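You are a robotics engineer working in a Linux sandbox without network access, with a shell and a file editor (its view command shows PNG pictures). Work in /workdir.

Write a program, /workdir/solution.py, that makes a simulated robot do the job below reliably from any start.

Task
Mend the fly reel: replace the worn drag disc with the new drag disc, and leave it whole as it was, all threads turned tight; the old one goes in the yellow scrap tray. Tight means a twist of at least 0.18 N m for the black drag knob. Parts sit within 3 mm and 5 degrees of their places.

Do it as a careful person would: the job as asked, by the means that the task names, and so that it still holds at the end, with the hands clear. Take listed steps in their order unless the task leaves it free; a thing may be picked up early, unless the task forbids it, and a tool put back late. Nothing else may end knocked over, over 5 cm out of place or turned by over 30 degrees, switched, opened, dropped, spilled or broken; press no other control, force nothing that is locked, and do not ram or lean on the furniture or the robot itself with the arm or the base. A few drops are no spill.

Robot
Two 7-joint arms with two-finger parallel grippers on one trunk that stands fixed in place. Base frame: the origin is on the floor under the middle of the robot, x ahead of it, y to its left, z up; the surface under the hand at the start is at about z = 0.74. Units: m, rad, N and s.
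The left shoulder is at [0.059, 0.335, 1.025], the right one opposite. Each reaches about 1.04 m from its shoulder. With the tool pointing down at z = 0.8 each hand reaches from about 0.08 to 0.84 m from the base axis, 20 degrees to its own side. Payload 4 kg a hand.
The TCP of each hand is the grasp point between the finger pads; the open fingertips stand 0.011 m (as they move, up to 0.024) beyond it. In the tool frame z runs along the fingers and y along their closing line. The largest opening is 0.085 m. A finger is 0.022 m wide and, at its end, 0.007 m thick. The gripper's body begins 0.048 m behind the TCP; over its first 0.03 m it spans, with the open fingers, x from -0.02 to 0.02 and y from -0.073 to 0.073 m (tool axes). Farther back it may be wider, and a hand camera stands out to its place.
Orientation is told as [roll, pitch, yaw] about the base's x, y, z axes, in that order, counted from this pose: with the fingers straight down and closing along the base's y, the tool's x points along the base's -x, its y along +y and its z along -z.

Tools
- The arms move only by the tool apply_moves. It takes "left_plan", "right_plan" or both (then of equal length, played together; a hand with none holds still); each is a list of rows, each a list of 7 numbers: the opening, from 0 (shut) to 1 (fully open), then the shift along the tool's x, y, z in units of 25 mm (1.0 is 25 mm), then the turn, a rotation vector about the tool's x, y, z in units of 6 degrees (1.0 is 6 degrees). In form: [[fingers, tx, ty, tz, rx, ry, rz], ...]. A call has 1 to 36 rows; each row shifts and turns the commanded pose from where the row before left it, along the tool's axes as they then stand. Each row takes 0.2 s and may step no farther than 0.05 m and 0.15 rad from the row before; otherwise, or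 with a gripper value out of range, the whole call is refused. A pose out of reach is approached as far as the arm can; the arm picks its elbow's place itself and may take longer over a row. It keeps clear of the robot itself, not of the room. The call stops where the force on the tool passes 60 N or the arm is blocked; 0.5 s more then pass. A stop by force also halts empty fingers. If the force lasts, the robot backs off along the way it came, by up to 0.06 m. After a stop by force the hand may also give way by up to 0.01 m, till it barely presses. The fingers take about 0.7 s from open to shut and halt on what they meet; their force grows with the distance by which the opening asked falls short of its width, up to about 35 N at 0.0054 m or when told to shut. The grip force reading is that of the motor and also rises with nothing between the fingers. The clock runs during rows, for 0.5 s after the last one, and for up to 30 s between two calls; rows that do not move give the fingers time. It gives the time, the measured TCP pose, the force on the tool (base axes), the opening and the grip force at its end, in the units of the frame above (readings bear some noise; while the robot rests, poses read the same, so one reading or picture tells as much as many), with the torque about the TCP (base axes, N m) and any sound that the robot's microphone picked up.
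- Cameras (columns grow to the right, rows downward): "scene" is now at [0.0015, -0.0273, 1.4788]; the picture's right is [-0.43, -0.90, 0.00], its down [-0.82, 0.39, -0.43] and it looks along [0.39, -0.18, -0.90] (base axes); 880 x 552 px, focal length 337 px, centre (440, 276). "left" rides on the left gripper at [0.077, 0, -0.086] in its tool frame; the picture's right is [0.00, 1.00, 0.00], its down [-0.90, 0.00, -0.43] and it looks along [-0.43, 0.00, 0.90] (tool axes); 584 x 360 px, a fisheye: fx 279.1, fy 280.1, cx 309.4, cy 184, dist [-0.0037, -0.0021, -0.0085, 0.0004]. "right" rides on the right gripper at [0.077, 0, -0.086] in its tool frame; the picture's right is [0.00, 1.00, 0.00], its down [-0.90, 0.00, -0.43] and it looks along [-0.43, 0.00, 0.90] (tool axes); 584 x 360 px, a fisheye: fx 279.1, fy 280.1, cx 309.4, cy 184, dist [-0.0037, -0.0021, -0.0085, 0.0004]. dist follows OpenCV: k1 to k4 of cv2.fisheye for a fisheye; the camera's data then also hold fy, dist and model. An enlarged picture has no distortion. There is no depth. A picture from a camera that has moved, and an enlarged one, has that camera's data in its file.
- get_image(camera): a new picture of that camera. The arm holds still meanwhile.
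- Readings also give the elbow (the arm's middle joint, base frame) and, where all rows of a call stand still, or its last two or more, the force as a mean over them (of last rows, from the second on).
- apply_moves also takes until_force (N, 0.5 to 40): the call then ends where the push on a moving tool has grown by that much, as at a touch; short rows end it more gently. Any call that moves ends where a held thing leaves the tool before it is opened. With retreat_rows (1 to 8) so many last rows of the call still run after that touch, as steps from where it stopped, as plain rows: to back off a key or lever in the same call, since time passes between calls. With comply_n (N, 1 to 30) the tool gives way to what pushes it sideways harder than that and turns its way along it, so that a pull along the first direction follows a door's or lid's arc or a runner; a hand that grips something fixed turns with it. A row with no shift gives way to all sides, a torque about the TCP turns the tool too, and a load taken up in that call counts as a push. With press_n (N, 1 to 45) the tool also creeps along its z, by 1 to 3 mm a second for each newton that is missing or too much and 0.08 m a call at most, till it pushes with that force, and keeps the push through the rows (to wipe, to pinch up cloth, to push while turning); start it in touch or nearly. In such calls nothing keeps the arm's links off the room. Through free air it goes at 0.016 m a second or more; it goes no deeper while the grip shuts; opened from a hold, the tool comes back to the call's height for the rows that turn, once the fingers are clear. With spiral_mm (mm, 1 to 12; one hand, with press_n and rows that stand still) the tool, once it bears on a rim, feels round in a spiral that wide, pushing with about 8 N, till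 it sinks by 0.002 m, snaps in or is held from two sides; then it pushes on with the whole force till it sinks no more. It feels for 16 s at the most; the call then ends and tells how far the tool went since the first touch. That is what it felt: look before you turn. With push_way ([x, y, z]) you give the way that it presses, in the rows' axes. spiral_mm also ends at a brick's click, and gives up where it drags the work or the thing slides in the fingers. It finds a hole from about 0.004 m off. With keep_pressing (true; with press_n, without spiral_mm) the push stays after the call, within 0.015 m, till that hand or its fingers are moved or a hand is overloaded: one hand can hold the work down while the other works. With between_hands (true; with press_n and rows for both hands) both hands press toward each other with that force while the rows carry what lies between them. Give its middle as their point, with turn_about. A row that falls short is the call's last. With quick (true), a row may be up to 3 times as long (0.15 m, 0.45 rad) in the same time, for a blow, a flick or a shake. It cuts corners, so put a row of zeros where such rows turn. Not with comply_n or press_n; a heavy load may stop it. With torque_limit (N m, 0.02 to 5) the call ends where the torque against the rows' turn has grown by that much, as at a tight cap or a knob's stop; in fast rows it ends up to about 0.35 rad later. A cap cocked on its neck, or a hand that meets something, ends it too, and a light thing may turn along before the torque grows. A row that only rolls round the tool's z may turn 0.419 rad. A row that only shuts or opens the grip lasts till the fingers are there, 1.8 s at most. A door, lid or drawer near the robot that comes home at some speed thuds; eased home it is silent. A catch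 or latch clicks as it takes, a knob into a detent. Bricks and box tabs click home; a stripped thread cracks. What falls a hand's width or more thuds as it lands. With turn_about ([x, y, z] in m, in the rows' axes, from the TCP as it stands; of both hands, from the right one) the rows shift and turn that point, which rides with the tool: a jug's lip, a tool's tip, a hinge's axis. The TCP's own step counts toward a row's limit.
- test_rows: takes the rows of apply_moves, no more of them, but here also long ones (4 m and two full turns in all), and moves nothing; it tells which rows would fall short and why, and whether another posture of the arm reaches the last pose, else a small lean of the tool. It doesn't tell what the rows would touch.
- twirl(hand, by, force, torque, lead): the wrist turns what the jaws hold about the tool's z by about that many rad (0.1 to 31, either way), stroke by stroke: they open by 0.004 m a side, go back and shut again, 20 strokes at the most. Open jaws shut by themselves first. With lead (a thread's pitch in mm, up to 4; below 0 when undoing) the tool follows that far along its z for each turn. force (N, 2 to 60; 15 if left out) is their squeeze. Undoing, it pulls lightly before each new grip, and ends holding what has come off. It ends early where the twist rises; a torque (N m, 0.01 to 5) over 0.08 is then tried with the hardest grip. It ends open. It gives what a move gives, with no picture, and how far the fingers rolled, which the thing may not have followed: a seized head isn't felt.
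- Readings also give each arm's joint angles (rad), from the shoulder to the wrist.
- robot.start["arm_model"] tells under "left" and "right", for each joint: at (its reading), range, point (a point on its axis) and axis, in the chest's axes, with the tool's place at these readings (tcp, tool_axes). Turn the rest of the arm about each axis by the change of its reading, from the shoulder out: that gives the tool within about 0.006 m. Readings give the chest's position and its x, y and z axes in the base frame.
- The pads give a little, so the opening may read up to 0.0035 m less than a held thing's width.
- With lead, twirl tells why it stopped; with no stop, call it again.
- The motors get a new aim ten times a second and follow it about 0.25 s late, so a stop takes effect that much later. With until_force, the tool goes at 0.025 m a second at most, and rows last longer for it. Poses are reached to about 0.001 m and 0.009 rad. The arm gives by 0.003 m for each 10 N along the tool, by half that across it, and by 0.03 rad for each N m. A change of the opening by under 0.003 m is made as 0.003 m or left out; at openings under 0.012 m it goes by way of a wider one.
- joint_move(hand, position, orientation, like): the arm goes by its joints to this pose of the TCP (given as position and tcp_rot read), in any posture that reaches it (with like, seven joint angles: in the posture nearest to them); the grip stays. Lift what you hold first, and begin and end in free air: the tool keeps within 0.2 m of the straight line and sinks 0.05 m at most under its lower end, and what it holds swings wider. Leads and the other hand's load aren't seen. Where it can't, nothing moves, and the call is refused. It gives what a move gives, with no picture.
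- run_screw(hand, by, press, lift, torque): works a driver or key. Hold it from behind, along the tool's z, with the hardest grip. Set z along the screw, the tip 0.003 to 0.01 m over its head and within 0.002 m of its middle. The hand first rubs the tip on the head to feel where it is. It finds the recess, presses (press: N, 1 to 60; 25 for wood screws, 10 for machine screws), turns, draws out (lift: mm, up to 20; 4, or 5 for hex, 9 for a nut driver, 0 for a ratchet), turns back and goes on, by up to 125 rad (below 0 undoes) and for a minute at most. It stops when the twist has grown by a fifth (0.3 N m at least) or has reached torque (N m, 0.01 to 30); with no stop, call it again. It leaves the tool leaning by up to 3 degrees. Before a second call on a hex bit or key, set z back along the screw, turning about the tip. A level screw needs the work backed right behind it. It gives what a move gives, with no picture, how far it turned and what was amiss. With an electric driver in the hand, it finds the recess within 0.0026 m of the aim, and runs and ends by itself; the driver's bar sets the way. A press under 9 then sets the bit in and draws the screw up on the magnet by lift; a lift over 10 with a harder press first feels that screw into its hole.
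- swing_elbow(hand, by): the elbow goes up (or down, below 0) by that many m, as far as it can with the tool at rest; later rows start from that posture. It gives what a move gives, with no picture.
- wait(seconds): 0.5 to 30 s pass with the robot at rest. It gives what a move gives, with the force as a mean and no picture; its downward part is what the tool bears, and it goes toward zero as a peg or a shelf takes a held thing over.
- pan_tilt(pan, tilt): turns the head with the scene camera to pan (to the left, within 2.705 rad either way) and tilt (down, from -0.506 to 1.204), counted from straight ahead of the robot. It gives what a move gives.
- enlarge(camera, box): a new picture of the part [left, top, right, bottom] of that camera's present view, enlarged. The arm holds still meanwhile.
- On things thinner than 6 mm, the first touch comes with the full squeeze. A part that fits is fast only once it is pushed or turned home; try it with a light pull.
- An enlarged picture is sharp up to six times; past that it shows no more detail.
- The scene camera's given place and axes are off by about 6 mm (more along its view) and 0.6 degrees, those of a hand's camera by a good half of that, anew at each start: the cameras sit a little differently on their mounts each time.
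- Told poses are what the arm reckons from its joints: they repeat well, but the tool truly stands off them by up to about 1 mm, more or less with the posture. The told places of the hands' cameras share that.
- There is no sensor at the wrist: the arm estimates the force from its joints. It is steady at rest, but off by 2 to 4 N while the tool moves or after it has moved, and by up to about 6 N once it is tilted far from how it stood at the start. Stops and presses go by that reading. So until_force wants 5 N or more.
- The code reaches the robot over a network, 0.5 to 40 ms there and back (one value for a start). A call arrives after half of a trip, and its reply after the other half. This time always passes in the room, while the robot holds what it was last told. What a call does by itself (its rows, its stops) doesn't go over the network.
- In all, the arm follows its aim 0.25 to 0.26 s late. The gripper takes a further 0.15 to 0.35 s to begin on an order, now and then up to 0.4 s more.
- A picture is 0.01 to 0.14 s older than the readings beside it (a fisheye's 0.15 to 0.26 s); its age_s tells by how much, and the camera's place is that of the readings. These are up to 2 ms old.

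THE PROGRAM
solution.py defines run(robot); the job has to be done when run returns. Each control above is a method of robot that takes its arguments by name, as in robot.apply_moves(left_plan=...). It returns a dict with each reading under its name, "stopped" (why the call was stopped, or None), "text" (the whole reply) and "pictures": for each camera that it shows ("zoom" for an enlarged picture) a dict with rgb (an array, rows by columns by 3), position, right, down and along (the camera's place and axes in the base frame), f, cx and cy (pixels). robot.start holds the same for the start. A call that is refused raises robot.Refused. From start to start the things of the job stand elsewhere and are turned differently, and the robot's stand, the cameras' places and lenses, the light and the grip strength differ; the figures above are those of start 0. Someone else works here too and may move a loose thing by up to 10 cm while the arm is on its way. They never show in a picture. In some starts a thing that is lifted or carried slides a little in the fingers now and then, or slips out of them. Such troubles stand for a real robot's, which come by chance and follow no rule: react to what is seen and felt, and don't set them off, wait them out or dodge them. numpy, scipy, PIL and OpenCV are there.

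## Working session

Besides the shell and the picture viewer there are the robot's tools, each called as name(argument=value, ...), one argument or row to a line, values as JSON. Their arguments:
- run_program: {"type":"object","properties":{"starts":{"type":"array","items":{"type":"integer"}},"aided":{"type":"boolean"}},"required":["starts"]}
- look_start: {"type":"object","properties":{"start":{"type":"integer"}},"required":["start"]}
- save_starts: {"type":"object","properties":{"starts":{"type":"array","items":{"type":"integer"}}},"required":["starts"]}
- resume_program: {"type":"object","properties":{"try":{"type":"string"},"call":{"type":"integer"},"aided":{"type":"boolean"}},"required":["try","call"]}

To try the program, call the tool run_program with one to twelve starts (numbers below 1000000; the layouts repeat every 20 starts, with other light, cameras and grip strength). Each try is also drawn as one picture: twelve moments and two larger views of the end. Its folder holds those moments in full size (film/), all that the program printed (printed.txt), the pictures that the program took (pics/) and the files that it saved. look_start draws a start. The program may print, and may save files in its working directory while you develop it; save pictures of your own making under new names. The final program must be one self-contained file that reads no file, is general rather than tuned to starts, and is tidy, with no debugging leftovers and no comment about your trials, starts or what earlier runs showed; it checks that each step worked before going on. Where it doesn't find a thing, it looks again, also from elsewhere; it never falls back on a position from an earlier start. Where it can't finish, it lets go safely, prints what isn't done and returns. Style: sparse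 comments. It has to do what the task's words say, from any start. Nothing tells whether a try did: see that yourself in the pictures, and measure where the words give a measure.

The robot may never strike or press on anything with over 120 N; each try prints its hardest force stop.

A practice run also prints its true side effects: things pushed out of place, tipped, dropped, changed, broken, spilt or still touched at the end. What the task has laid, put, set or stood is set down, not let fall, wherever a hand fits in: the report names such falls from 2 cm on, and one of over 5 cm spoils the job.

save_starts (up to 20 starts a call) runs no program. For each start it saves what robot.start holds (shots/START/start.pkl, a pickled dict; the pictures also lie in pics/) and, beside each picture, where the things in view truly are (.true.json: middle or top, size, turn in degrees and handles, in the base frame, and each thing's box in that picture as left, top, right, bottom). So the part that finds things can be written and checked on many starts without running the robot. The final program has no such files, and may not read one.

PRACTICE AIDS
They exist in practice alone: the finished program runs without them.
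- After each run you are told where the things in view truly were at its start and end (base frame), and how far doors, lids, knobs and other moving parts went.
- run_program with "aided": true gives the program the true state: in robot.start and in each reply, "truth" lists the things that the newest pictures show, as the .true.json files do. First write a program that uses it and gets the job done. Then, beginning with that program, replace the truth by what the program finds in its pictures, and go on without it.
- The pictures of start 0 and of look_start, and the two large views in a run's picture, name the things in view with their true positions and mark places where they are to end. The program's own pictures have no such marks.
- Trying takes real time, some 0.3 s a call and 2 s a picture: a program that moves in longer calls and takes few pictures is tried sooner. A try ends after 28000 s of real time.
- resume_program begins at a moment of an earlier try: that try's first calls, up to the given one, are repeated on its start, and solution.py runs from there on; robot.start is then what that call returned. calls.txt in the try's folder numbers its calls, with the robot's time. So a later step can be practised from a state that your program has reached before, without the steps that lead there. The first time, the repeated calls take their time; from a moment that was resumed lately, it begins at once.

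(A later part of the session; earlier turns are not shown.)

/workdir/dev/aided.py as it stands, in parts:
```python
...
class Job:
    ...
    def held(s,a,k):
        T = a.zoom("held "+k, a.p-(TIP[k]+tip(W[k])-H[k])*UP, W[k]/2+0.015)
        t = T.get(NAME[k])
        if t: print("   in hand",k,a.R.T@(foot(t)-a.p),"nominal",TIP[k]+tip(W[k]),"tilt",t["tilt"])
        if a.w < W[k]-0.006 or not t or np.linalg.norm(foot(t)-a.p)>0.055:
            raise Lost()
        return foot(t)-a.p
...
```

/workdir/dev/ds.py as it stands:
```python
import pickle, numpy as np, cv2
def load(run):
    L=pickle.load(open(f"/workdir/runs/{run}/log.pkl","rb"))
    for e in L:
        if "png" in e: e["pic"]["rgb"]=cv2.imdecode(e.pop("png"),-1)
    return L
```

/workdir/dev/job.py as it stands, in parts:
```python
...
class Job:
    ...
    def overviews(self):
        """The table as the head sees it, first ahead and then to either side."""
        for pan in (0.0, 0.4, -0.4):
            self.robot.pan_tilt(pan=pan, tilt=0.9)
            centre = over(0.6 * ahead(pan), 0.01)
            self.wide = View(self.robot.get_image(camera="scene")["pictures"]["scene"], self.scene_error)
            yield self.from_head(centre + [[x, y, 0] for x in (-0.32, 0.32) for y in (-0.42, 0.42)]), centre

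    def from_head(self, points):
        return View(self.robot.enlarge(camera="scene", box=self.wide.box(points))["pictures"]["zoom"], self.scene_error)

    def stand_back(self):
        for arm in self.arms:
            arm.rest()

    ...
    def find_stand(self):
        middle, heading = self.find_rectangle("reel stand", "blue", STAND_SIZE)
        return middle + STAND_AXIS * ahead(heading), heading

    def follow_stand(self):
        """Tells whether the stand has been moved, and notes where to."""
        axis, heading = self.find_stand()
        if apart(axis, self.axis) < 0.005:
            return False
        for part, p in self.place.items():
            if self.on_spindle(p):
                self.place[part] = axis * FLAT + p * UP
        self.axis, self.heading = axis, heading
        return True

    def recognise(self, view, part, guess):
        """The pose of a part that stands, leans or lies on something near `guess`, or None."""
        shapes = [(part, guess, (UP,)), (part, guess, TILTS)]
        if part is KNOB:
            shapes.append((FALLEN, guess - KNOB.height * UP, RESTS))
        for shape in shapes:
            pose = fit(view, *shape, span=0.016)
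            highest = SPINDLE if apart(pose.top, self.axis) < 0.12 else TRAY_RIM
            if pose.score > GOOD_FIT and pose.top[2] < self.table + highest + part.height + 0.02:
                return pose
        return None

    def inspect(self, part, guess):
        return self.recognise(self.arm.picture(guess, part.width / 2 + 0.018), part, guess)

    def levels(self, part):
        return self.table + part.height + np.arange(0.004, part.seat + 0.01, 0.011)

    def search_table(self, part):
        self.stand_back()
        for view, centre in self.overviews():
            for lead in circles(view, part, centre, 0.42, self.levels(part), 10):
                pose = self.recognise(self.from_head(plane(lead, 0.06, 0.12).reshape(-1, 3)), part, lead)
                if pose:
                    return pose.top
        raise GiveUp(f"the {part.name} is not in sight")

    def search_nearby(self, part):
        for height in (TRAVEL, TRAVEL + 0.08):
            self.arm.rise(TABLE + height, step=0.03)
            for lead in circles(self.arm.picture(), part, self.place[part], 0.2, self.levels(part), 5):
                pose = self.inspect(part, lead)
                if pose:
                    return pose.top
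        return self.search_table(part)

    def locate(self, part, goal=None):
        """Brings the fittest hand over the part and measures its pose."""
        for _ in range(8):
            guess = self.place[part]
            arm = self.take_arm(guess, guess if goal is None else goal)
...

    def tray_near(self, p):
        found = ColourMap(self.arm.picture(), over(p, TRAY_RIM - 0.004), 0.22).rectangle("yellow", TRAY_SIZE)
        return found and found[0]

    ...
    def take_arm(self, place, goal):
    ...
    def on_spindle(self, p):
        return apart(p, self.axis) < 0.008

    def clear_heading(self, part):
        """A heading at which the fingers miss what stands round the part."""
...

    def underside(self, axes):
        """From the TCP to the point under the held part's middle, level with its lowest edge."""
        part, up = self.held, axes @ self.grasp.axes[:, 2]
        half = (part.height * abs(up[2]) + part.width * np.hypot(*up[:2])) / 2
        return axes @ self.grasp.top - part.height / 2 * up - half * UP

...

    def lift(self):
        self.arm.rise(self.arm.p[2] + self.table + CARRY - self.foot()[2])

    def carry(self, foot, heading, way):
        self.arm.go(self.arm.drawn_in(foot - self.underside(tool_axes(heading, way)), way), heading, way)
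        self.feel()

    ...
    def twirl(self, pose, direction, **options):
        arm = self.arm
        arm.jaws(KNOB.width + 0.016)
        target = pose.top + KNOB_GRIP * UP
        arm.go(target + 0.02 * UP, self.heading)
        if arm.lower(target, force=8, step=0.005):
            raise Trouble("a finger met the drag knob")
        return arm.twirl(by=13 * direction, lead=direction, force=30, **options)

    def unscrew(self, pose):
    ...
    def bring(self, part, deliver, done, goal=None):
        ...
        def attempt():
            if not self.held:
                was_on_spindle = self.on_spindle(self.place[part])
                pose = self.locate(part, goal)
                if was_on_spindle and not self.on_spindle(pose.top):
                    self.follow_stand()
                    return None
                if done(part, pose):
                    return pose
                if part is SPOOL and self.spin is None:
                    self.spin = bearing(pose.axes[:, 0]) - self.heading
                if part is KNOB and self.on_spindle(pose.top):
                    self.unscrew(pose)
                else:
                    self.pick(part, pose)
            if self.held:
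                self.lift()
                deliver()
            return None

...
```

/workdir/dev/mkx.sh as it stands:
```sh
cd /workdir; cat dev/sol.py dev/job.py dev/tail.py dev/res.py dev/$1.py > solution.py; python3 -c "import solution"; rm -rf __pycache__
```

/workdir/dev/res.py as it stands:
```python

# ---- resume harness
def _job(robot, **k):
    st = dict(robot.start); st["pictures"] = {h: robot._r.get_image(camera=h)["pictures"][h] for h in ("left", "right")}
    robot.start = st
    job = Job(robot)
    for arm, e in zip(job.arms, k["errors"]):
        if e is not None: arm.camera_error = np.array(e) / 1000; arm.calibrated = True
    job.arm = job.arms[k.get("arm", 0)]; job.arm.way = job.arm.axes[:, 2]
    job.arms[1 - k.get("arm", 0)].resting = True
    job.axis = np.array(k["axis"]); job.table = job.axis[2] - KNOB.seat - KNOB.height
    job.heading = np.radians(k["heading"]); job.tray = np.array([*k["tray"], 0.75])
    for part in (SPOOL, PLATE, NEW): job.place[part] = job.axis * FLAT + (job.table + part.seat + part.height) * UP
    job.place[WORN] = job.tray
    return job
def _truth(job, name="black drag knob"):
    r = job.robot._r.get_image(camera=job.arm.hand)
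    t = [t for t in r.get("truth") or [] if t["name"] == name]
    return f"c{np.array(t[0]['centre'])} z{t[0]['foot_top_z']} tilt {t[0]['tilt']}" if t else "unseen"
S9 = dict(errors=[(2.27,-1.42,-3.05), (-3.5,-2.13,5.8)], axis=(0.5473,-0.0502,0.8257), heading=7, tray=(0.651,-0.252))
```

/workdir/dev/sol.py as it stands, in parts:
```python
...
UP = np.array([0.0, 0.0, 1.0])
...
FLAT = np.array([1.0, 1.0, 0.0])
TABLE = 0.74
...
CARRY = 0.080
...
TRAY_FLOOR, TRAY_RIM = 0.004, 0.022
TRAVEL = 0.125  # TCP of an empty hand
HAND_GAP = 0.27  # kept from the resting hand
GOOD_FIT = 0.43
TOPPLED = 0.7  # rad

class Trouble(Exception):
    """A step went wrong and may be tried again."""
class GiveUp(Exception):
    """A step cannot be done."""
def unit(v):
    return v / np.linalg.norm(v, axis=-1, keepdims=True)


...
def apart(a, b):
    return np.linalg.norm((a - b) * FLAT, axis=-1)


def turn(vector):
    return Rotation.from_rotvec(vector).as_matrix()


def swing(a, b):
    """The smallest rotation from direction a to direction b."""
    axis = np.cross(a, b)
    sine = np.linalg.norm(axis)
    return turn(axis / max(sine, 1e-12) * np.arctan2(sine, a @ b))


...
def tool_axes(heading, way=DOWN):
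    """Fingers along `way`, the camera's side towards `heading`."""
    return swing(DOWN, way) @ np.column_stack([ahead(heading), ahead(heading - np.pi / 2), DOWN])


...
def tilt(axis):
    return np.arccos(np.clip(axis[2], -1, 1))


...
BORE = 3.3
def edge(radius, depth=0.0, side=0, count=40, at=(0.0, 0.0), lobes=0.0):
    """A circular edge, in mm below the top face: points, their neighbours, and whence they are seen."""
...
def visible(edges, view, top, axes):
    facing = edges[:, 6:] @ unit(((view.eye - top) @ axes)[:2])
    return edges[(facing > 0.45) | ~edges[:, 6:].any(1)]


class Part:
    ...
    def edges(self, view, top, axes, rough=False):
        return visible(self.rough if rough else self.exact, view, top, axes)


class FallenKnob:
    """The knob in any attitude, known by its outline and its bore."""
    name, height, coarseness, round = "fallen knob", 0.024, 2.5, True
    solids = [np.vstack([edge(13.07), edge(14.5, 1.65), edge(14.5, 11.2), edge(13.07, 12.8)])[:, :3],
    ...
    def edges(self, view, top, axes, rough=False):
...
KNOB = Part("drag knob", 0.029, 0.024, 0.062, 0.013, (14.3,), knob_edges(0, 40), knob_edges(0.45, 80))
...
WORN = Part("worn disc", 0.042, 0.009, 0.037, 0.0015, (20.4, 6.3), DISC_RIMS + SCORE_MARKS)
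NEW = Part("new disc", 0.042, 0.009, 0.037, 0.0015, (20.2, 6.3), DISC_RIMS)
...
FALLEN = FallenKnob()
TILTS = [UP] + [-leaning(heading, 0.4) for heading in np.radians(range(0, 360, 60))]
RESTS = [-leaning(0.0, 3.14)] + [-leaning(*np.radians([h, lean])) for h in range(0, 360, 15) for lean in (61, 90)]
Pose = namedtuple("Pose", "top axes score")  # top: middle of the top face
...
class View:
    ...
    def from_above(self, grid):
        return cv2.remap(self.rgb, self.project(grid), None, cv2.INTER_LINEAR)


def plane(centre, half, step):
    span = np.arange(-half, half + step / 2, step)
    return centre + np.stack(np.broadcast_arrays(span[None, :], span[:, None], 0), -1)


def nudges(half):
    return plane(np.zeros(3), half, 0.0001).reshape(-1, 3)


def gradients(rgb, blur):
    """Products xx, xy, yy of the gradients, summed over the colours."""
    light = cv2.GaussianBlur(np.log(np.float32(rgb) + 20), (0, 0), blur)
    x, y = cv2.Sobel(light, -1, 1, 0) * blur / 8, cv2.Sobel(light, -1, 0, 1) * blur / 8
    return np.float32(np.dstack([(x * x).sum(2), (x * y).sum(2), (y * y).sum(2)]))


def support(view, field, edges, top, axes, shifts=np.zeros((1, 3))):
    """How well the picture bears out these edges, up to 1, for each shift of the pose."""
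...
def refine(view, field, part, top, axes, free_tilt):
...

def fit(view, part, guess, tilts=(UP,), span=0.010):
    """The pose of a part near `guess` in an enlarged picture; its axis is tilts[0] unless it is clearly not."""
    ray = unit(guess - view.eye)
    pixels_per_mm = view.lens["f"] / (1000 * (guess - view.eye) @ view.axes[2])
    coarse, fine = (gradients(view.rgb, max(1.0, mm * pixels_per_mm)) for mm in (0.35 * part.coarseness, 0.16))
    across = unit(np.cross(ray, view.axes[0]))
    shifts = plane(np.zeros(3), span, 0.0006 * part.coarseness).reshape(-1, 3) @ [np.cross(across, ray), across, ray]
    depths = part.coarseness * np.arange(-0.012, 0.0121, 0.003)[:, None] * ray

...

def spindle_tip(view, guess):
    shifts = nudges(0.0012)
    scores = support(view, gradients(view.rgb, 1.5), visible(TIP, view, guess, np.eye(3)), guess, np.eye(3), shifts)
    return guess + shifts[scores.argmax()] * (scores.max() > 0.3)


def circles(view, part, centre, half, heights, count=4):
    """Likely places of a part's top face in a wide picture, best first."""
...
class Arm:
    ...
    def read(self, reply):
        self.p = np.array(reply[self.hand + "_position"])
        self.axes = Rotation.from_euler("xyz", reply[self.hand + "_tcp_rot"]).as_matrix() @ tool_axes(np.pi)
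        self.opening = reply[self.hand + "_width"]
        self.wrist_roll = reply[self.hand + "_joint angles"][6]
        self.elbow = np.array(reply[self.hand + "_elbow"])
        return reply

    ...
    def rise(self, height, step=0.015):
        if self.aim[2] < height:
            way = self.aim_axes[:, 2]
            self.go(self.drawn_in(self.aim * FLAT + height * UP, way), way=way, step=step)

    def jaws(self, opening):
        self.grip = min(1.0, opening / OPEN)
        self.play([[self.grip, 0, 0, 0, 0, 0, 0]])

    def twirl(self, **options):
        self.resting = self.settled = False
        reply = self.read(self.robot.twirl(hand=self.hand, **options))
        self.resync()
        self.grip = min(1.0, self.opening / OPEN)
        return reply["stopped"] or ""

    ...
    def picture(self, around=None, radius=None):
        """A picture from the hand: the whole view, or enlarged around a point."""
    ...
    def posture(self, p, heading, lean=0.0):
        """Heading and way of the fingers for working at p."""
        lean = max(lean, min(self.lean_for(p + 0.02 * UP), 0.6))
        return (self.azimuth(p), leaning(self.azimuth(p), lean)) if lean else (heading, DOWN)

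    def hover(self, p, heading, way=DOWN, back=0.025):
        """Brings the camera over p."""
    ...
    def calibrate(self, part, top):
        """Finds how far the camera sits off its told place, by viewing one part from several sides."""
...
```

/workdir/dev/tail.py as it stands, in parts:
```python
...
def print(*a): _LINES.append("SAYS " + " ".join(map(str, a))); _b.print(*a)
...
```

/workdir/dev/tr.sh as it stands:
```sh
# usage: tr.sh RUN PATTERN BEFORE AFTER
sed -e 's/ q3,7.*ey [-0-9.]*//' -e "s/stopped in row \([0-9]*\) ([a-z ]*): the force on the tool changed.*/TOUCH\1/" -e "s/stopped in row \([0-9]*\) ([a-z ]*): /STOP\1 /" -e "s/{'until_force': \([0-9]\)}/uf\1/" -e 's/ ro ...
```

View /tmp/m.png

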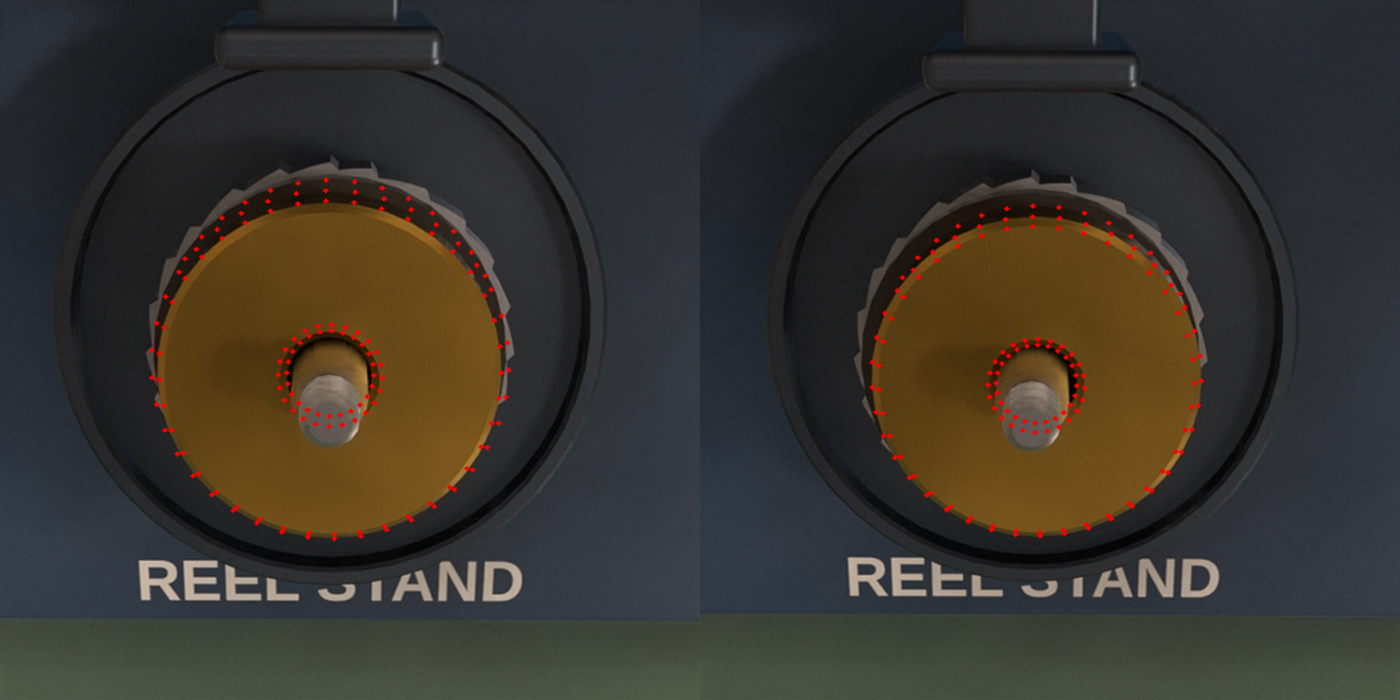

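```bash
cd /workdir && cat > dev/ed.py <<'EOF'
def edit(path, pairs):
    s=open(path).read()
    for a,b in pairs:
        assert s.count(a)==1,(s.count(a),a)
        s=s.replace(a,b)
    open(path,'w').write(s)
def between(path, a, b, new):
    s=open(path).read(); i=s.index(a); j=s.index(b,i)
    open(path,'w').write(s[:i]+new+s[j:])
EOF
python3 - <<'EOF'
import sys; sys.path.insert(0,'dev')
from ed import *
between('dev/sol.py','def fit(view, part, guess','def spindle_tip','''def sweep(view, field, edges, top, axes, span, step, depths):
    """For each depth along the line of sight, the pose at the best shift across it."""
    ray = unit(top - view.eye)
    across = unit(np.cross(ray, view.axes[0]))
    shifts = plane(np.zeros(3), span, step).reshape(-1, 3) @ [np.cross(across, ray), across, ray]
    for start in top + depths[:, None] * ray:
        scores = support(view, field, edges, start, axes, shifts)
        yield Pose(start + shifts[scores.argmax()], axes, scores.max())


def fit(view, part, guess, tilts=(UP,), span=0.010):
    """The pose of a part near `guess` in an enlarged picture; its axis is tilts[0] unless it is clearly not."""
    pixels_per_mm = view.lens["f"] / (1000 * (guess - view.eye) @ view.axes[2])
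    coarse, fine = (gradients(view.rgb, max(1.0, mm * pixels_per_mm)) for mm in (0.35 * part.coarseness, 0.16))

    def scan(axis):
        top, axes = guess + part.height / 2 * (axis - tilts[0]), swing(UP, axis)
        return list(sweep(view, coarse, part.edges(view, top, axes, rough=True), top, axes,
                          span, 0.0006 * part.coarseness, np.linspace(-0.012, 0.012, 9) * part.coarseness))

    def polish(starts, free_tilt):
        for top, axes, _ in sorted(starts, key=score_of)[-4:]:
            if not part.round:
                spins = axes @ turn(np.radians(np.arange(0, 360, 2.5))[:, None] * UP)
                axes = max(spins, key=lambda a: support(view, coarse, part.edges(view, top, a), top, a)[0])
            top, axes, _ = refine(view, coarse, part, top, axes, free_tilt)
            top, axes, _ = max(sweep(view, fine, part.edges(view, top, axes), top, axes,
                                     0.0012, 0.0002, np.linspace(-0.0075, 0.0075, 11)), key=score_of)
            yield refine(view, fine, part, top, axes, free_tilt)

    starts = [scan(axis) for axis in tilts]
    straight = max(polish(starts[0], False), key=score_of)
    tilted = max(polish(sum(starts, []), True), key=score_of)
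    pose = tilted if tilted.score > straight.score + 0.04 else straight
    return pose._replace(score=0.0) if mistaken(view, fine, part, pose) else pose


def mistaken(view, field, part, pose):
    """Tells a look-alike: the other disc by its colour, the knob upside down by its bore."""
    if part in (NEW, WORN):
        red, _, blue = np.median(view.from_above(pose.top + edge(15)[None, :, :3] @ pose.axes.T)[0], 0) + 8
        return (red > 1.58 * blue) != (part is NEW)
    return part is KNOB and support(view, field, edge(BORE, -12), pose.top, pose.axes, nudges(0.002)).max() > 0.5


''')
edit('dev/sol.py',[
('''        return visible(self.rough if rough else self.exact, view, top, axes)
''','''        return visible(self.rough if rough else self.exact, view, top, axes)

    def underside(self, top, axis):
        """The point under the part's middle, level with its lowest edge."""
        return top - self.height / 2 * axis - (self.height * abs(axis[2]) + self.width * np.hypot(*axis[:2])) / 2 * UP
''')])
between('dev/job.py','    def underside(self, axes):','    def lift(self):','''    def to_foot(self, axes):
        """From the TCP to the held part's underside, with the tool at these axes."""
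        return self.held.underside(axes @ self.grasp.top, axes @ self.grasp.axes[:, 2])

    def foot(self):
        return self.arm.p + self.to_foot(self.arm.axes)

''')
between('dev/job.py','    def recognise(self','    def tray_near','''    def recognise(self, view, part, guess):
        """The pose of a part that stands, leans or lies on something near `guess`, or None."""
        shapes = [(part, guess, (UP,)), (part, guess, TILTS)]
        if part is KNOB:
            shapes.append((FALLEN, guess - KNOB.height * UP, RESTS))
        for shape in shapes:
            pose = fit(view, *shape, span=0.016)
            foot = part.underside(pose.top, pose.axes[:, 2])
            highest = CARRY if apart(foot, self.axis) < 0.08 else TRAY_RIM + 0.004
            if pose.score > GOOD_FIT and foot[2] < self.table + highest:
                return pose
        return None

    def inspect(self, part, guess):
        return self.recognise(self.arm.picture(guess, part.width / 2 + 0.018), part, guess)

    def inspect_from_head(self, part, guess):
        return self.recognise(self.from_head(plane(guess, 0.06, 0.12).reshape(-1, 3)), part, guess)

    def best_lead(self, part, view, centre, half, count, inspect):
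        """Where in a wide picture the part is, judged by a close look at each likely place."""
        levels = self.table + part.height + np.arange(0.004, part.seat + 0.01, 0.011)
        best = None
        for lead in circles(view, part, centre, half, levels, count):
            pose = inspect(part, lead)
            if pose and (best is None or pose.score > best.score):
                best = pose
            if best and best.score > SURE_FIT:
                break
        return best

    def search_table(self, part):
        self.stand_back()
        for view, centre in self.overviews():
            pose = self.best_lead(part, view, centre, 0.42, 10, self.inspect_from_head)
            if pose:
                return pose.top
        raise GiveUp(f"the {part.name} is not in sight")

    def search_nearby(self, part):
        for height in (TRAVEL, TRAVEL + 0.08):
            self.arm.rise(TABLE + height, step=0.03)
            pose = self.best_lead(part, self.arm.picture(), self.place[part], 0.2, 5, self.inspect)
            if pose:
                return pose.top
        return self.search_table(part)

    def locate(self, part, goal=None):
        """Brings the fittest hand over the part and measures its pose."""
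        mounted = self.on_spindle(self.place[part])
        searches = [self.search_nearby, self.search_nearby, self.search_table, self.search_nearby]
        for _ in range(10):
            guess = self.place[part]
            arm = self.take_arm(guess, guess if goal is None else goal)
            arm.hover(guess, *arm.posture(guess, self.clear_heading(part)))
            pose = self.inspect(part, guess)
            if pose and not arm.calibrated:
                self.place[part] = arm.calibrate(part, pose.top)
            elif mounted and not (pose and self.on_spindle(pose.top)):
                mounted = False
                self.follow_stand()
            elif pose:
                self.place[part] = pose.top
                if apart(pose.top, guess) < 0.012:
                    return pose
            elif searches:
                self.place[part] = searches.pop(0)(part)
        raise GiveUp(f"the {part.name} cannot be made out")

''')
edit('dev/job.py',[
("foot - self.underside(tool_axes(heading, way))","foot - self.to_foot(tool_axes(heading, way))"),
('''                was_on_spindle = self.on_spindle(self.place[part])
                pose = self.locate(part, goal)
                if was_on_spindle and not self.on_spindle(pose.top):
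                    self.follow_stand()
                    return None
''','''                pose = self.locate(part, goal)
'''),
('''        """Tells whether the stand has been moved, and notes where to."""
        axis, heading = self.find_stand()
        if apart(axis, self.axis) < 0.005:
            return False
        for part, p in self.place.items():
            if self.on_spindle(p):
                self.place[part] = axis * FLAT + p * UP
        self.axis, self.heading = axis, heading
        return True
''','''        """Notes where the stand and the parts on its spindle are, in case it has been moved."""
        axis, heading = self.find_stand()
        if apart(axis, self.axis) > 0.005:
            for part, p in self.place.items():
                if self.on_spindle(p):
                    self.place[part] = axis * FLAT + p * UP
            self.axis, self.heading = axis, heading
'''),
('''        return arm.twirl(by=13 * direction, lead=direction, force=30, **options)
''','''        stop = arm.twirl(by=13 * direction, lead=direction, force=30, **options)
        if arm.opening < KNOB.width - 0.005:
            arm.jaws(KNOB.width + 0.016)
            raise Trouble("the fingers missed the drag knob")
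        return stop
'''),
])
edit('dev/sol.py',[("GOOD_FIT = 0.43\n","GOOD_FIT, SURE_FIT = 0.43, 0.58\n")])
EOF
cat > dev/t15.py <<'EOF'
import sys,glob,time; sys.path.insert(0,'dev')
from ds import *; from ov import *
np.set_printoptions(precision=2, suppress=True, linewidth=200)
P={p.name:(p,NAME[k]) for k,p in PARTS.items()}
G={}; t0=time.time(); n=0
for d in sys.argv[1:]:
    for i,e in enumerate(load(d)):
        for f in e.get('fits',[])[:1]:
            if f['part'] not in P or f['score']<0.5 or e['cam']=='scene' or 'calib' in e['tag']: continue
            part,name=P[f['part']]
            t=[t for t in e['truth'] if t['name']==name]
            if not t or t[0]['tilt']>1: continue
            T=np.array([*t[0]['centre'][:2],t[0]['foot_top_z'][0]+part.height])
            if np.abs(f['top']-T)[:2].max()>0.004: continue
            v=View(e['pic']); v.eye=f['eye']; a=fit(v,part,f['guess'],f['tilts'],f['span']); n+=1
            G.setdefault(part.name,[]).append([(a.top-T)[2]*1e3,(f['top']-T)[2]*1e3,a.score,a.score-f['score'],np.degrees(tilt(a.axes[:,2]))])
            if np.abs(a.top-f['top']).max()>0.0015: print('  ',d,i,e['tag'],part.name,np.array(G[part.name][-1]))
for k,x in G.items():
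    x=np.array(x); print(k.ljust(15),len(x),'min',x.min(0),'med',np.median(x,0),'max',x.max(0))
print((time.time()-t0)/n)
EOF
(python3 dev/t15.py 025_start40 025_start42 015_start0 015_start1 015_start2 015_start4 015_start5 > /tmp/a.txt &  python3 dev/t15.py 025_start44 025_start47 015_start6 015_start8 015_start20 015_start21 015_start23 > /tmp/b.txt; wait); cat /tmp/a.txt /tmp/b.txt
```

```text
   025_start40 47 locate pressure plate [1.43 6.7  0.58 0.04 0.  ]
   015_start0 24 locate pressure plate [0.93 3.92 0.57 0.05 0.  ]
   015_start0 25 locate pressure plate [0.85 3.25 0.58 0.05 0.  ]
   015_start0 47 locate pressure plate [-0.24  7.93  0.65  0.09  0.  ]
drag knob       104 min [-2.12 -2.1   0.57 -0.    0.  ] med [0.01 0.01 0.66 0.   0.  ] max [2.97 2.97 0.76 0.   2.78]
spool           57 min [-0.59 -0.59  0.67 -0.    0.  ] med [0.41 0.41 0.74 0.   0.  ] max [2.61 2.61 0.78 0.   0.4 ]
pressure plate  57 min [-0.55 -0.41  0.54 -0.04  0.  ] med [0.32 0.7  0.64 0.   0.  ] max [1.92 7.93 0.78 0.09 0.4 ]
worn disc       24 min [-2.13 -2.13  0.57 -0.    0.  ] med [0.44 0.42 0.7  0.   0.  ] max [2.4  2.49 0.76 0.   0.21]
new disc        42 min [-0.78 -0.84  0.55 -0.    0.  ] med [0.31 0.31 0.68 0.   0.  ] max [5.58 5.58 0.76 0.   0.31]
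0.6686437255899671
drag knob       101 min [-0.65 -0.68  0.52 -0.    0.  ] med [0.36 0.36 0.64 0.   0.  ] max [6.66 6.63 0.75 0.   0.31]
spool           57 min [-0.26 -0.26  0.68 -0.    0.  ] med [0.5  0.5  0.72 0.   0.  ] max [2.15 2.15 0.8  0.   0.29]
pressure plate  55 min [-0.39 -0.18  0.55 -0.05  0.  ] med [0.49 0.71 0.65 0.   0.  ] max [2.48 3.04 0.76 0.06 0.21]
worn disc       20 min [-5.68 -5.68  0.61 -0.    0.  ] med [0.31 0.31 0.66 0.   0.  ] max [2.92 2.92 0.76 0.   0.29]
new disc        41 min [-1.08 -1.08  0.55 -0.    0.  ] med [0.36 0.36 0.68 0.   0.  ] max [2.34 2.34 0.74 0.   0.16]
0.6788765070212148
```

```bash
cd /workdir && for r in runs/015* runs/025*; do grep -A1 "survey>search_table>from_head" $r/trace.txt | grep "fit new" | head -2 | sed 's/ d \[.*err/ err/; s/cpu.*//' ; done; python3 - <<'EOF'
import sys; sys.path.insert(0,'dev')
from ed import *
edit('dev/job.py',[
("            highest = CARRY if apart(foot, self.axis) < 0.08 else TRAY_RIM + 0.004\n",
 "            highest = CARRY if apart(foot, self.axis) < 0.08 else 0.025 if part is KNOB else 0.055\n")])
EOF
sh dev/mkx.sh x2
```

```text
   fit new disc n1 score 0.59 top [0.5802 0.1877 0.7654] err [ 5.2 -2.3 -0.6] tilt 0 
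   fit new disc n1 score 0.58 top [0.6229 0.2464 0.7635] err [ 3.9  2.4 -2.5] tilt 0 
   fit new disc n1 score 0.54 top [0.6771 0.289  0.7679] err [ 2.1 -1.   1.9] tilt 0 
   fit new disc n1 score 0.61 top [0.576  0.1898 0.7657] err [ 1.  -0.2 -0.3] tilt 0 
   fit new disc n1 score 0.62 top [0.6232 0.2461 0.7684] err [4.2 2.1 2.4] tilt 0 
   fit new disc n1 score 0.61 top [0.6243 0.2379 0.7702] err [-0.7 -2.1  4.2] tilt 0 
   fit new disc n1 score 0.60 top [0.6521 0.1857 0.7602] err [ 9.1  0.7 -5.8] tilt 0 
   fit new disc n1 score 0.58 top [0.694  0.1402 0.7541] err [ 19.    0.2 -11.9] tilt 0 
   fit new disc n1 score 0.61 top [0.5745 0.2416 0.7682] err [-0.5  1.6  2.2] tilt 0 
   fit new disc n1 score 0.59 top [0.576  0.0864 0.7715] err [ 0.  -1.6  5.5] tilt 0 
   fit new disc n1 score 0.61 top [0.6387 0.2349 0.7598] err [ 5.7 -2.1 -6.2] tilt 0 
   fit new disc n1 score 0.59 top [0.5794 0.1356 0.7644] err [ 3.4  1.6 -1.6] tilt 0 
   fit new disc n1 score 0.62 top [0.5863 0.1889 0.7522] err [ 11.3  -1.1 -13.8] tilt 0 
   fit new disc n1 score 0.55 top [0.6762 0.2864 0.7707] err [ 1.2 -3.6  4.7] tilt 0 
   fit new disc n1 score 0.64 top [0.6765 0.1398 0.7704] err [ 1.5 -0.2  4.4] tilt 0 
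   fit new disc n1 score 0.58 top [0.6507 0.184  0.7611] err [ 7.7 -1.  -4.9] tilt 0 
```

run_program(
  starts=[44,41,43,45,46,48],
  aided=true,
)

```text
start 44: the program ran to its end; ended at 909 s after 390 calls; force stops 0; side effects: none; picture: runs/026_start44/film.png
truly, at the start (base frame, m): fly reel frame middle [0.681, -0.021, 0.774], turned -80.0 degrees; new drag disc middle [0.675, 0.14, 0.761], turned -90.0 degrees; gold reel spool middle [0.667, -0.023, 0.794], turned -80.0 degrees; black drag knob middle [0.667, -0.023, 0.814], turned -80.0 degrees; worn tray top [0.743, -0.197, 0.744], turned -91.0 degrees; reel parts board middle [0.71, 0.195, 0.751], turned -90.0 degrees; yellow scrap tray middle [0.743, -0.197, 0.751], turned -91.0 degrees
truly, at the end (base frame, m): fly reel frame middle [0.681, -0.021, 0.774], turned -80.0 degrees; new drag disc middle [0.668, -0.023, 0.781], turned -91.0 degrees; brass pressure plate middle [0.668, -0.023, 0.79], turned -80.0 degrees; gold reel spool middle [0.668, -0.023, 0.794], turned -80.0 degrees; black drag knob middle [0.667, -0.023, 0.814], turned 100.0 degrees; worn drag disc middle [0.736, -0.197, 0.748], turned -79.0 degrees; worn tray top [0.743, -0.197, 0.744], turned -91.0 degrees
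CHAOS ('drag knob', 'parked') [-0.0618 -0.0233  0.    ]
CHAOS twirl [0.0443 0.0483 0.    ]
Trying again: the right arm fell short
Trying again: the fingers missed the drag knob
CHAOS ('pressure plate', 'parked') [0.0401 0.027  0.    ]
CHAOS tray, new [0.0188 0.0484 0.    ]
Trying again: the scrap tray stands elsewhere
CHAOS ('new disc', 'seated') [0.0263 0.0394 0.    ]
Trying again: the reel frame was not seen in its place
CHAOS ('spool', 'seated') [ 0.0161 -0.0816  0.    ]
Trying again: the pressure plate was not seen in its place
CHAOS twirl [-0.0513 -0.0261  0.    ]
Trying again: the fingers missed the drag knob
The reel has its new drag disc and the knob is tight.

start 41: the program ran to its end; ended at 880 s after 382 calls; force stops 0; side effects: none; picture: runs/026_start41/film.png
truly, at the start (base frame, m): fly reel frame middle [0.569, 0.06, 0.774], turned -62.0 degrees; new drag disc middle [0.619, 0.244, 0.761], turned -101.0 degrees; gold reel spool middle [0.557, 0.054, 0.794], turned -62.0 degrees; black drag knob middle [0.557, 0.054, 0.814], turned -62.0 degrees; worn tray top [0.692, -0.142, 0.744], turned -81.0 degrees; yellow scrap tray middle [0.692, -0.142, 0.751], turned -81.0 degrees; reel parts board middle [0.664, 0.292, 0.751], turned -101.0 degrees; orange club t-shirt middle [0.739, -0.436, 0.779], its own corners (two of the hem, then the upper outer ends) [[0.642, -0.452, 0.746], [0.731, -0.469, 0.746], [0.812, -0.5, 0.745], [0.703, -0.355, 0.745]], the middle of its top edge [0.838, -0.399, 0.755], 21% lying open; shirt basket middle [0.74, -0.44, 0.772], turned -90.0 degrees
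truly, at the end (base frame, m): fly reel frame middle [0.569, 0.06, 0.774], turned -62.0 degrees; new drag disc middle [0.557, 0.054, 0.781], turned -102.0 degrees; brass pressure plate middle [0.557, 0.054, 0.79], turned -64.0 degrees; gold reel spool middle [0.557, 0.054, 0.794], turned -67.0 degrees; black drag knob middle [0.557, 0.054, 0.814], turned -54.0 degrees; worn drag disc middle [0.685, -0.144, 0.748], turned -73.0 degrees; worn tray top [0.692, -0.142, 0.744], turned -81.0 degrees; reel parts board middle [0.664, 0.292, 0.751], turned -101.0 degrees
CHAOS ('drag knob', 'parked') [0.0252 0.0589 0.    ]
CHAOS twirl [-0.0729  0.0087  0.    ]
Trying again: the fingers missed the drag knob
CHAOS ('pressure plate', 'parked') [ 0.0392 -0.057   0.    ]
CHAOS tray, new [ 0.0626 -0.03    0.    ]
Trying again: the scrap tray stands elsewhere
CHAOS ('new disc', 'seated') [-0.0088 -0.0893  0.    ]
Trying again: the reel frame was not seen in its place
CHAOS ('spool', 'seated') [0.0694 0.0269 0.    ]
Trying again: the pressure plate was not seen in its place
CHAOS twirl [0.0062 0.0721 0.    ]
Trying again: the fingers missed the drag knob
The reel has its new drag disc and the knob is tight.

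start 43: the program ran to its end; ended at 887 s after 384 calls; force stops 0; side effects: none; picture: runs/026_start43/film.png
truly, at the start (base frame, m): fly reel frame middle [0.551, 0.078, 0.774], turned -110.0 degrees; new drag disc middle [0.625, 0.24, 0.761], turned -90.0 degrees; gold reel spool middle [0.538, 0.082, 0.794], turned -110.0 degrees; black drag knob middle [0.538, 0.082, 0.814], turned -110.0 degrees; worn tray top [0.651, -0.13, 0.744], turned -94.0 degrees; yellow scrap tray middle [0.651, -0.13, 0.751], turned -94.0 degrees; orange club t-shirt middle [0.739, -0.436, 0.779], its own corners (two of the hem, then the upper outer ends) [[0.642, -0.451, 0.746], [0.732, -0.469, 0.746], [0.812, -0.499, 0.745], [0.703, -0.354, 0.745]], the middle of its top edge [0.838, -0.399, 0.755], 21% lying open; reel parts board middle [0.66, 0.295, 0.751], turned -90.0 degrees; shirt basket middle [0.74, -0.44, 0.772], turned -90.0 degrees
truly, at the end (base frame, m): fly reel frame middle [0.551, 0.078, 0.774], turned -110.0 degrees; new drag disc middle [0.538, 0.082, 0.781], turned -91.0 degrees; brass pressure plate middle [0.539, 0.082, 0.79], turned -110.0 degrees; gold reel spool middle [0.538, 0.083, 0.794], turned -110.0 degrees; black drag knob middle [0.538, 0.082, 0.814], turned 89.0 degrees; worn drag disc middle [0.644, -0.132, 0.748], turned -71.0 degrees; worn tray top [0.651, -0.13, 0.744], turned -94.0 degrees; reel parts board middle [0.66, 0.295, 0.751], turned -90.0 degrees
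CHAOS ('drag knob', 'parked') [-0.0303 -0.0839  0.    ]
CHAOS twirl [-0.0855 -0.0084  0.    ]
Trying again: the fingers missed the drag knob
CHAOS ('pressure plate', 'parked') [0.0242 0.0595 0.    ]
CHAOS tray, new [-0.0103 -0.0616  0.    ]
Trying again: the scrap tray stands elsewhere
CHAOS ('new disc', 'seated') [-0.0414 -0.0589  0.    ]
Trying again: the reel frame was not seen in its place
CHAOS ('spool', 'seated') [0.037  0.0769 0.    ]
Trying again: the pressure plate was not seen in its place
CHAOS twirl [ 0.0058 -0.0576  0.    ]
Trying again: the fingers missed the drag knob
The reel has its new drag disc and the knob is tight.

start 45: the program ran to its end; ended at 871 s after 385 calls; force stops 0; side effects: none; picture: runs/026_start45/film.png
truly, at the start (base frame, m): fly reel frame middle [0.509, 0.069, 0.774], turned -60.0 degrees; new drag disc middle [0.575, 0.24, 0.761], turned -90.0 degrees; gold reel spool middle [0.497, 0.062, 0.794], turned -60.0 degrees; black drag knob middle [0.497, 0.062, 0.814], turned -60.0 degrees; worn tray top [0.625, -0.154, 0.744], turned -92.0 degrees; reel parts board middle [0.61, 0.295, 0.751], turned -90.0 degrees; yellow scrap tray middle [0.625, -0.154, 0.751], turned -92.0 degrees; fly reel leaflet middle [0.852, 0.095, 0.873], turned -104.0 degrees
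truly, at the end (base frame, m): fly reel frame middle [0.509, 0.069, 0.774], turned -60.0 degrees; new drag disc middle [0.498, 0.062, 0.781], turned -90.0 degrees; brass pressure plate middle [0.498, 0.062, 0.79], turned -60.0 degrees; gold reel spool middle [0.498, 0.062, 0.794], turned -60.0 degrees; black drag knob middle [0.497, 0.062, 0.814], turned 145.0 degrees; worn drag disc middle [0.617, -0.154, 0.748], turned -72.0 degrees; worn tray top [0.625, -0.154, 0.744], turned -92.0 degrees; reel parts board middle [0.61, 0.295, 0.751], turned -90.0 degrees; orange club t-shirt middle [0.689, -0.436, 0.779], its own corners (two of the hem, then the upper outer ends) [[0.592, -0.451, 0.746], [0.682, -0.469, 0.746], [0.762, -0.499, 0.745], [0.653, -0.354, 0.745]], the middle of its top edge [0.788, -0.399, 0.755], 21% lying open; shirt basket middle [0.69, -0.44, 0.772], turned -90.0 degrees
CHAOS ('drag knob', 'parked') [ 0.0326 -0.0686  0.    ]
CHAOS twirl [-0.0224  0.0208  0.    ]
Trying again: a finger met the drag knob
CHAOS ('pressure plate', 'parked') [-0.0361  0.0151  0.    ]
CHAOS tray, new [-0.0147 -0.0921  0.    ]
Trying again: the scrap tray stands elsewhere
CHAOS ('new disc', 'seated') [ 0.0582 -0.0257  0.    ]
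Trying again: the reel frame was not seen in its place
CHAOS ('spool', 'seated') [ 0.0437 -0.0695  0.    ]
Trying again: the pressure plate was not seen in its place
CHAOS twirl [0.039  0.0294 0.    ]
Trying again: the fingers missed the drag knob
The reel has its new drag disc and the knob is tight.

start 46: the program ran to its end; ended at 912 s after 399 calls; force stops 0; side effects: none; picture: runs/026_start46/film.png
truly, at the start (base frame, m): fly reel frame middle [0.549, -0.077, 0.774], turned -118.0 degrees; new drag disc middle [0.576, 0.088, 0.761], turned -90.0 degrees; gold reel spool middle [0.536, -0.07, 0.794], turned -118.0 degrees; black drag knob middle [0.536, -0.07, 0.814], turned -118.0 degrees; worn tray top [0.6, -0.282, 0.744], turned -110.0 degrees; yellow scrap tray middle [0.6, -0.282, 0.751], turned -110.0 degrees; reel parts board middle [0.611, 0.143, 0.751], turned -90.0 degrees; orange club t-shirt middle [0.689, -0.586, 0.779], its own corners (two of the hem, then the upper outer ends) [[0.593, -0.601, 0.746], [0.682, -0.619, 0.746], [0.762, -0.649, 0.745], [0.653, -0.504, 0.745]], the middle of its top edge [0.788, -0.549, 0.755], 21% lying open; shirt basket middle [0.69, -0.59, 0.772], turned -90.0 degrees; fly reel leaflet middle [0.872, -0.179, 0.873], turned -92.0 degrees
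truly, at the end (base frame, m): fly reel frame middle [0.548, -0.077, 0.774], turned -118.0 degrees; new drag disc middle [0.537, -0.071, 0.781], turned -106.0 degrees; brass pressure plate middle [0.536, -0.071, 0.79], turned -118.0 degrees; gold reel spool middle [0.536, -0.07, 0.794], turned -117.0 degrees; black drag knob middle [0.536, -0.07, 0.814], turned 85.0 degrees; worn drag disc middle [0.594, -0.283, 0.748], turned -86.0 degrees; worn tray top [0.6, -0.282, 0.744], turned -110.0 degrees; yellow scrap tray middle [0.6, -0.282, 0.751], turned -110.0 degrees
CHAOS ('drag knob', 'parked') [ 0.0328 -0.0255  0.    ]
CHAOS twirl [-0.0418  0.0071  0.    ]
Trying again: the fingers missed the drag knob
Trying again: stopped in row 4 (left hand): the held thing left the tool; the commanded pose is now the measured one
CHAOS ('pressure plate', 'parked') [ 0.0685 -0.0172  0.    ]
CHAOS tray, new [0.0461 0.0751 0.    ]
Trying again: the scrap tray stands elsewhere
CHAOS ('new disc', 'seated') [-0.0316 -0.0331  0.    ]
Trying again: stopped in row 5 (right hand): the held thing left the tool; the commanded pose is now the measured one
Trying again: the reel frame was not seen in its place
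CHAOS ('spool', 'seated') [-0.0126 -0.0649  0.    ]
Trying again: the pressure plate was not seen in its place
CHAOS twirl [-0.0281 -0.0383  0.    ]
Trying again: the fingers missed the drag knob
The reel has its new drag disc and the knob is tight.

start 48: the program ran to its end; ended at 873 s after 393 calls; force stops 0; side effects: none; picture: runs/026_start48/film.png
truly, at the start (base frame, m): fly reel frame middle [0.592, 0.081, 0.774], turned -96.0 degrees; new drag disc middle [0.633, 0.237, 0.761], turned -85.0 degrees; gold reel spool middle [0.578, 0.082, 0.794], turned -96.0 degrees; black drag knob middle [0.578, 0.082, 0.814], turned -96.0 degrees; worn tray top [0.677, -0.107, 0.744], turned -78.0 degrees; reel parts board middle [0.663, 0.295, 0.751], turned -85.0 degrees; yellow scrap tray middle [0.677, -0.107, 0.751], turned -78.0 degrees
truly, at the end (base frame, m): fly reel frame middle [0.592, 0.08, 0.774], turned -96.0 degrees; new drag disc middle [0.579, 0.082, 0.781], turned -83.0 degrees; brass pressure plate middle [0.579, 0.082, 0.79], turned -96.0 degrees; gold reel spool middle [0.579, 0.082, 0.794], turned -95.0 degrees; black drag knob middle [0.578, 0.082, 0.814], turned 85.0 degrees; worn drag disc middle [0.671, -0.108, 0.748], turned -69.0 degrees; worn tray top [0.677, -0.107, 0.744], turned -78.0 degrees; reel parts board middle [0.663, 0.295, 0.751], turned -85.0 degrees
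CHAOS ('drag knob', 'parked') [-0.0082 -0.0611  0.    ]
CHAOS twirl [-0.0156  0.0817  0.    ]
Trying again: the fingers missed the drag knob
CHAOS ('pressure plate', 'parked') [-0.0212  0.0381  0.    ]
CHAOS tray, new [ 0.0559 -0.0154  0.    ]
Trying again: the scrap tray stands elsewhere
CHAOS ('new disc', 'seated') [-0.0137 -0.0589  0.    ]
Trying again: the reel frame was not seen in its place
Trying again: the fingers missed the pressure plate
CHAOS ('spool', 'seated') [-0.0217  0.0282  0.    ]
Trying again: the pressure plate was not seen in its place
CHAOS twirl [-0.0075  0.0349  0.    ]
Trying again: a finger met the drag knob
The reel has its new drag disc and the knob is tight.
```

```bash
cd /workdir; W=170 sh dev/tr.sh 026_start46 "SAYS.*held thing" 3 6; echo; grep -h -i "sound\|thud\|crack" runs/02[56]*/trace.txt | cut -c1-60,150-330 | head; echo; for r in runs/02[56]*; do echo -n "$(basename $r): "; grep "feel_around" $r/trace.txt | sed "s/.*feel_around.*F\[[^]]*\] q3.* ey [-0-9.]* *\(.\{0,60\}\).*/\1/" | sed 's/stopped in row 1 ([a-z ]*): //; s/{.the [a-z]* tool went since the first touch.: //' | tr '\n' ';'; echo; done; grep -h "fit drag knob n1" runs/026*/trace.txt | awk '$6>0.43{print $6}' | sort | sed -n '1,3p;$p'
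```

```text
357.9 pick>lower l uf8 p[ 0.5359 -0.0701 0.8034] w0.0766 F[0.6, -0.3, -1.8] 
359.7 pick>jaws l p[ 0.536 -0.0705 0.8045] w0.0598 F[-0.3, -0.3, 0.1] 
361.3 lift>rise l p[ 0.5349 -0.0702 0.8489] w0.0451 F[-0.4, 0.3, 0.4] STOP4 the held thing left the tool; the commanded pose is now the measured one 
SAYS Trying again: STOP4 the held thing left the tool; the commanded pose is now the measured one
363.2 recover>rise l p[ 0.5348 -0.0701 0.8654] w0.0 F[0.4, -0.1, -0.8] 
363.9 locate>hover l p[ 0.5124 -0.0591 0.8654] w0.0 F[-0.3, 0.0, -0.6] 
@32 fit spool n1 score 0.21 top [ 0.5375 -0.0708 0.7879] d [ 2.5 -1. 15.9] tilt 0.0 spin 45 err [ 1.5 -0.8 -14.1] tilt 0
 fit spool n7 score 0.69 top [ 0.5361 -0.0698 0.803 ] d [ 1. -0. 30.9] tilt 0.8 spin -28 err [0.1 0.2 1. ] tilt 0
368.4 pick>jaws l p[ 0.5127 -0.059 0.865 ] w0.0763 F[0.4, 0.4, -0.4] 
369.4 pick l p[ 0.5365 -0.0701 0.8392] w0.0763 F[1.7, 0.5, -1.0] 
--
494.2 pick>lower r uf8 p[0.5735 0.0862 0.7801] w0.0577 F[-1.2, 0.5, -1.5] 
496.0 pick>jaws r p[0.5736 0.0863 0.7803] w0.0416 F[-1.6, 0.4, -0.6] 
497.3 lift>rise r p[0.5739 0.0866 0.841 ] w0.0262 F[-0.3, 1.5, -0.6] STOP5 the held thing left the tool; the commanded pose is now the measured one 
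SAYS Trying again: STOP5 the held thing left the tool; the commanded pose is now the measured one
499.2 recover>rise r p[0.5742 0.0863 0.8656] w0.0 F[-1.8, 0.0, -0.5] 
500.0 locate>hover r p[0.5519 0.0969 0.8644] w0.0 F[-0.1, 0.2, -0.2] 
@59 fit new disc n1 score 0.73 top [0.5735 0.0865 0.7657] d [-1.1 0.1 9.6] tilt 0.0 spin 0 err [-1.5 -1.5 -0.3] tilt 0
503.0 pick>jaws r p[0.5518 0.0973 0.8648] w0.0581 F[0.1, 0.9, -0.3] 
503.9 pick r p[0.574 0.0869 0.7995] w0.0581 F[-2.5, 0.7, 0.1] 
505.2 pick>lower r uf8 p[0.5735 0.0868 0.7801] w0.0581 F[-1.9, 0.1, 0.6] 


025_start40: [-0.0001, 0.000;
025_start42: it sank and bears again, or is;
025_start44: it sank and bears again, or i;
025_start47: [-0.0004, 0.0, ;
026_start41: it sank and bears again, or is;
026_start43: it sank and bears again, or is;
026_start44: it sank and bears again, or i;
026_start45: [-0.0004, -0.00;
026_start46: [-0.0002, 0.00;
026_start48: [-0.0003, 0.0, ;
0.53
0.54
0.55
0.77
```

```bash
cd /workdir && for r in runs/026*; do echo "$(basename $r): $(grep 'tighten.*twirl twirl' $r/trace.txt | tail -1 | sed 's/.* ey [-0-9.]* //')  $(grep 'fit drag knob' $r/trace.txt | tail -1 | sed 's/.*top/top/; s/cpu.*//')"; done; ls runs/026_start46; cat runs/026_start46/*.txt 2>/dev/null | grep -i -m5 "torque\|tight\|N m" | cut -c1-250
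```

```text
026_start41: the twist at the wrist rose to the torque asked for {'fingers rolled': 11.589, 'strokes': 6}  top [0.5566 0.054  0.826 ] d [ 0.1 -0.  -2.8] tilt 0.0 spin 162 err [-0.4  0.  -0. ] tilt 0 
026_start43: the twist at the wrist rose to the torque asked for {'fingers rolled': 11.327, 'strokes': 6}  top [0.5384 0.0819 0.8267] d [-0.1 -0.1 -1.7] tilt 0.0 spin 53 err [ 0.4 -0.1  0.7] tilt 0 
026_start44: the twist at the wrist rose to the torque asked for {'fingers rolled': 10.926, 'strokes': 6}  top [ 0.6677 -0.0234  0.8262] d [ 0.2 -0.4 -1.9] tilt 0.0 spin 100 err [ 0.7 -0.4  0.2] tilt 0 
026_start45: the twist at the wrist rose to the torque asked for {'fingers rolled': 11.03, 'strokes': 6}  top [0.4983 0.0626 0.8263] d [ 0.2  0.1 -1.6] tilt 0.0 spin 145 err [1.3 0.6 0.3] tilt 0 
026_start46: the twist at the wrist rose to the torque asked for {'fingers rolled': 11.188, 'strokes': 6}  top [ 0.5348 -0.0717  0.8256] d [ 0.2  0.1 -1.6] tilt 0.0 spin 157 err [-1.2 -1.7 -0.4] tilt 0 
026_start48: the twist at the wrist rose to the torque asked for {'fingers rolled': 11.03, 'strokes': 6}  top [0.5793 0.0819 0.8261] d [-0.1  0.  -1.9] tilt 0.0 spin 157 err [ 1.3 -0.1  0.1] tilt 0 
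calls.txt
film
film.png
log.pkl
pics
printed.txt
solution.py
trace.txt
The reel has its new drag disc and the knob is tight.
642.1 tighten>locate>hover  r  p[ 0.3952 -0.0026  0.8653] rot[-0.002, 0.003, 2.69] w0.0717 F[-0.4, 0.1, 0.1] q3,7 0.136 -1.138 ey -0.16  
   pic 85 right [266, 90, 362, 181] tighten>locate
644.9 tighten>pick>jaws  r  p[ 0.396  -0.0028  0.8647] rot[0.002, 0.0, 2.689] w0.0448 F[-0.1, 0.0, 0.2] q3,7 0.136 -1.136 ey -0.16  
645.9 tighten>pick  r  p[ 0.4174 -0.0162  0.8112] rot[0.002, -0.002, 2.689] w0.0448 F[-1.3, -0.3, 0.8] q3,7 0.122 -1.07 ey -0.14  
```

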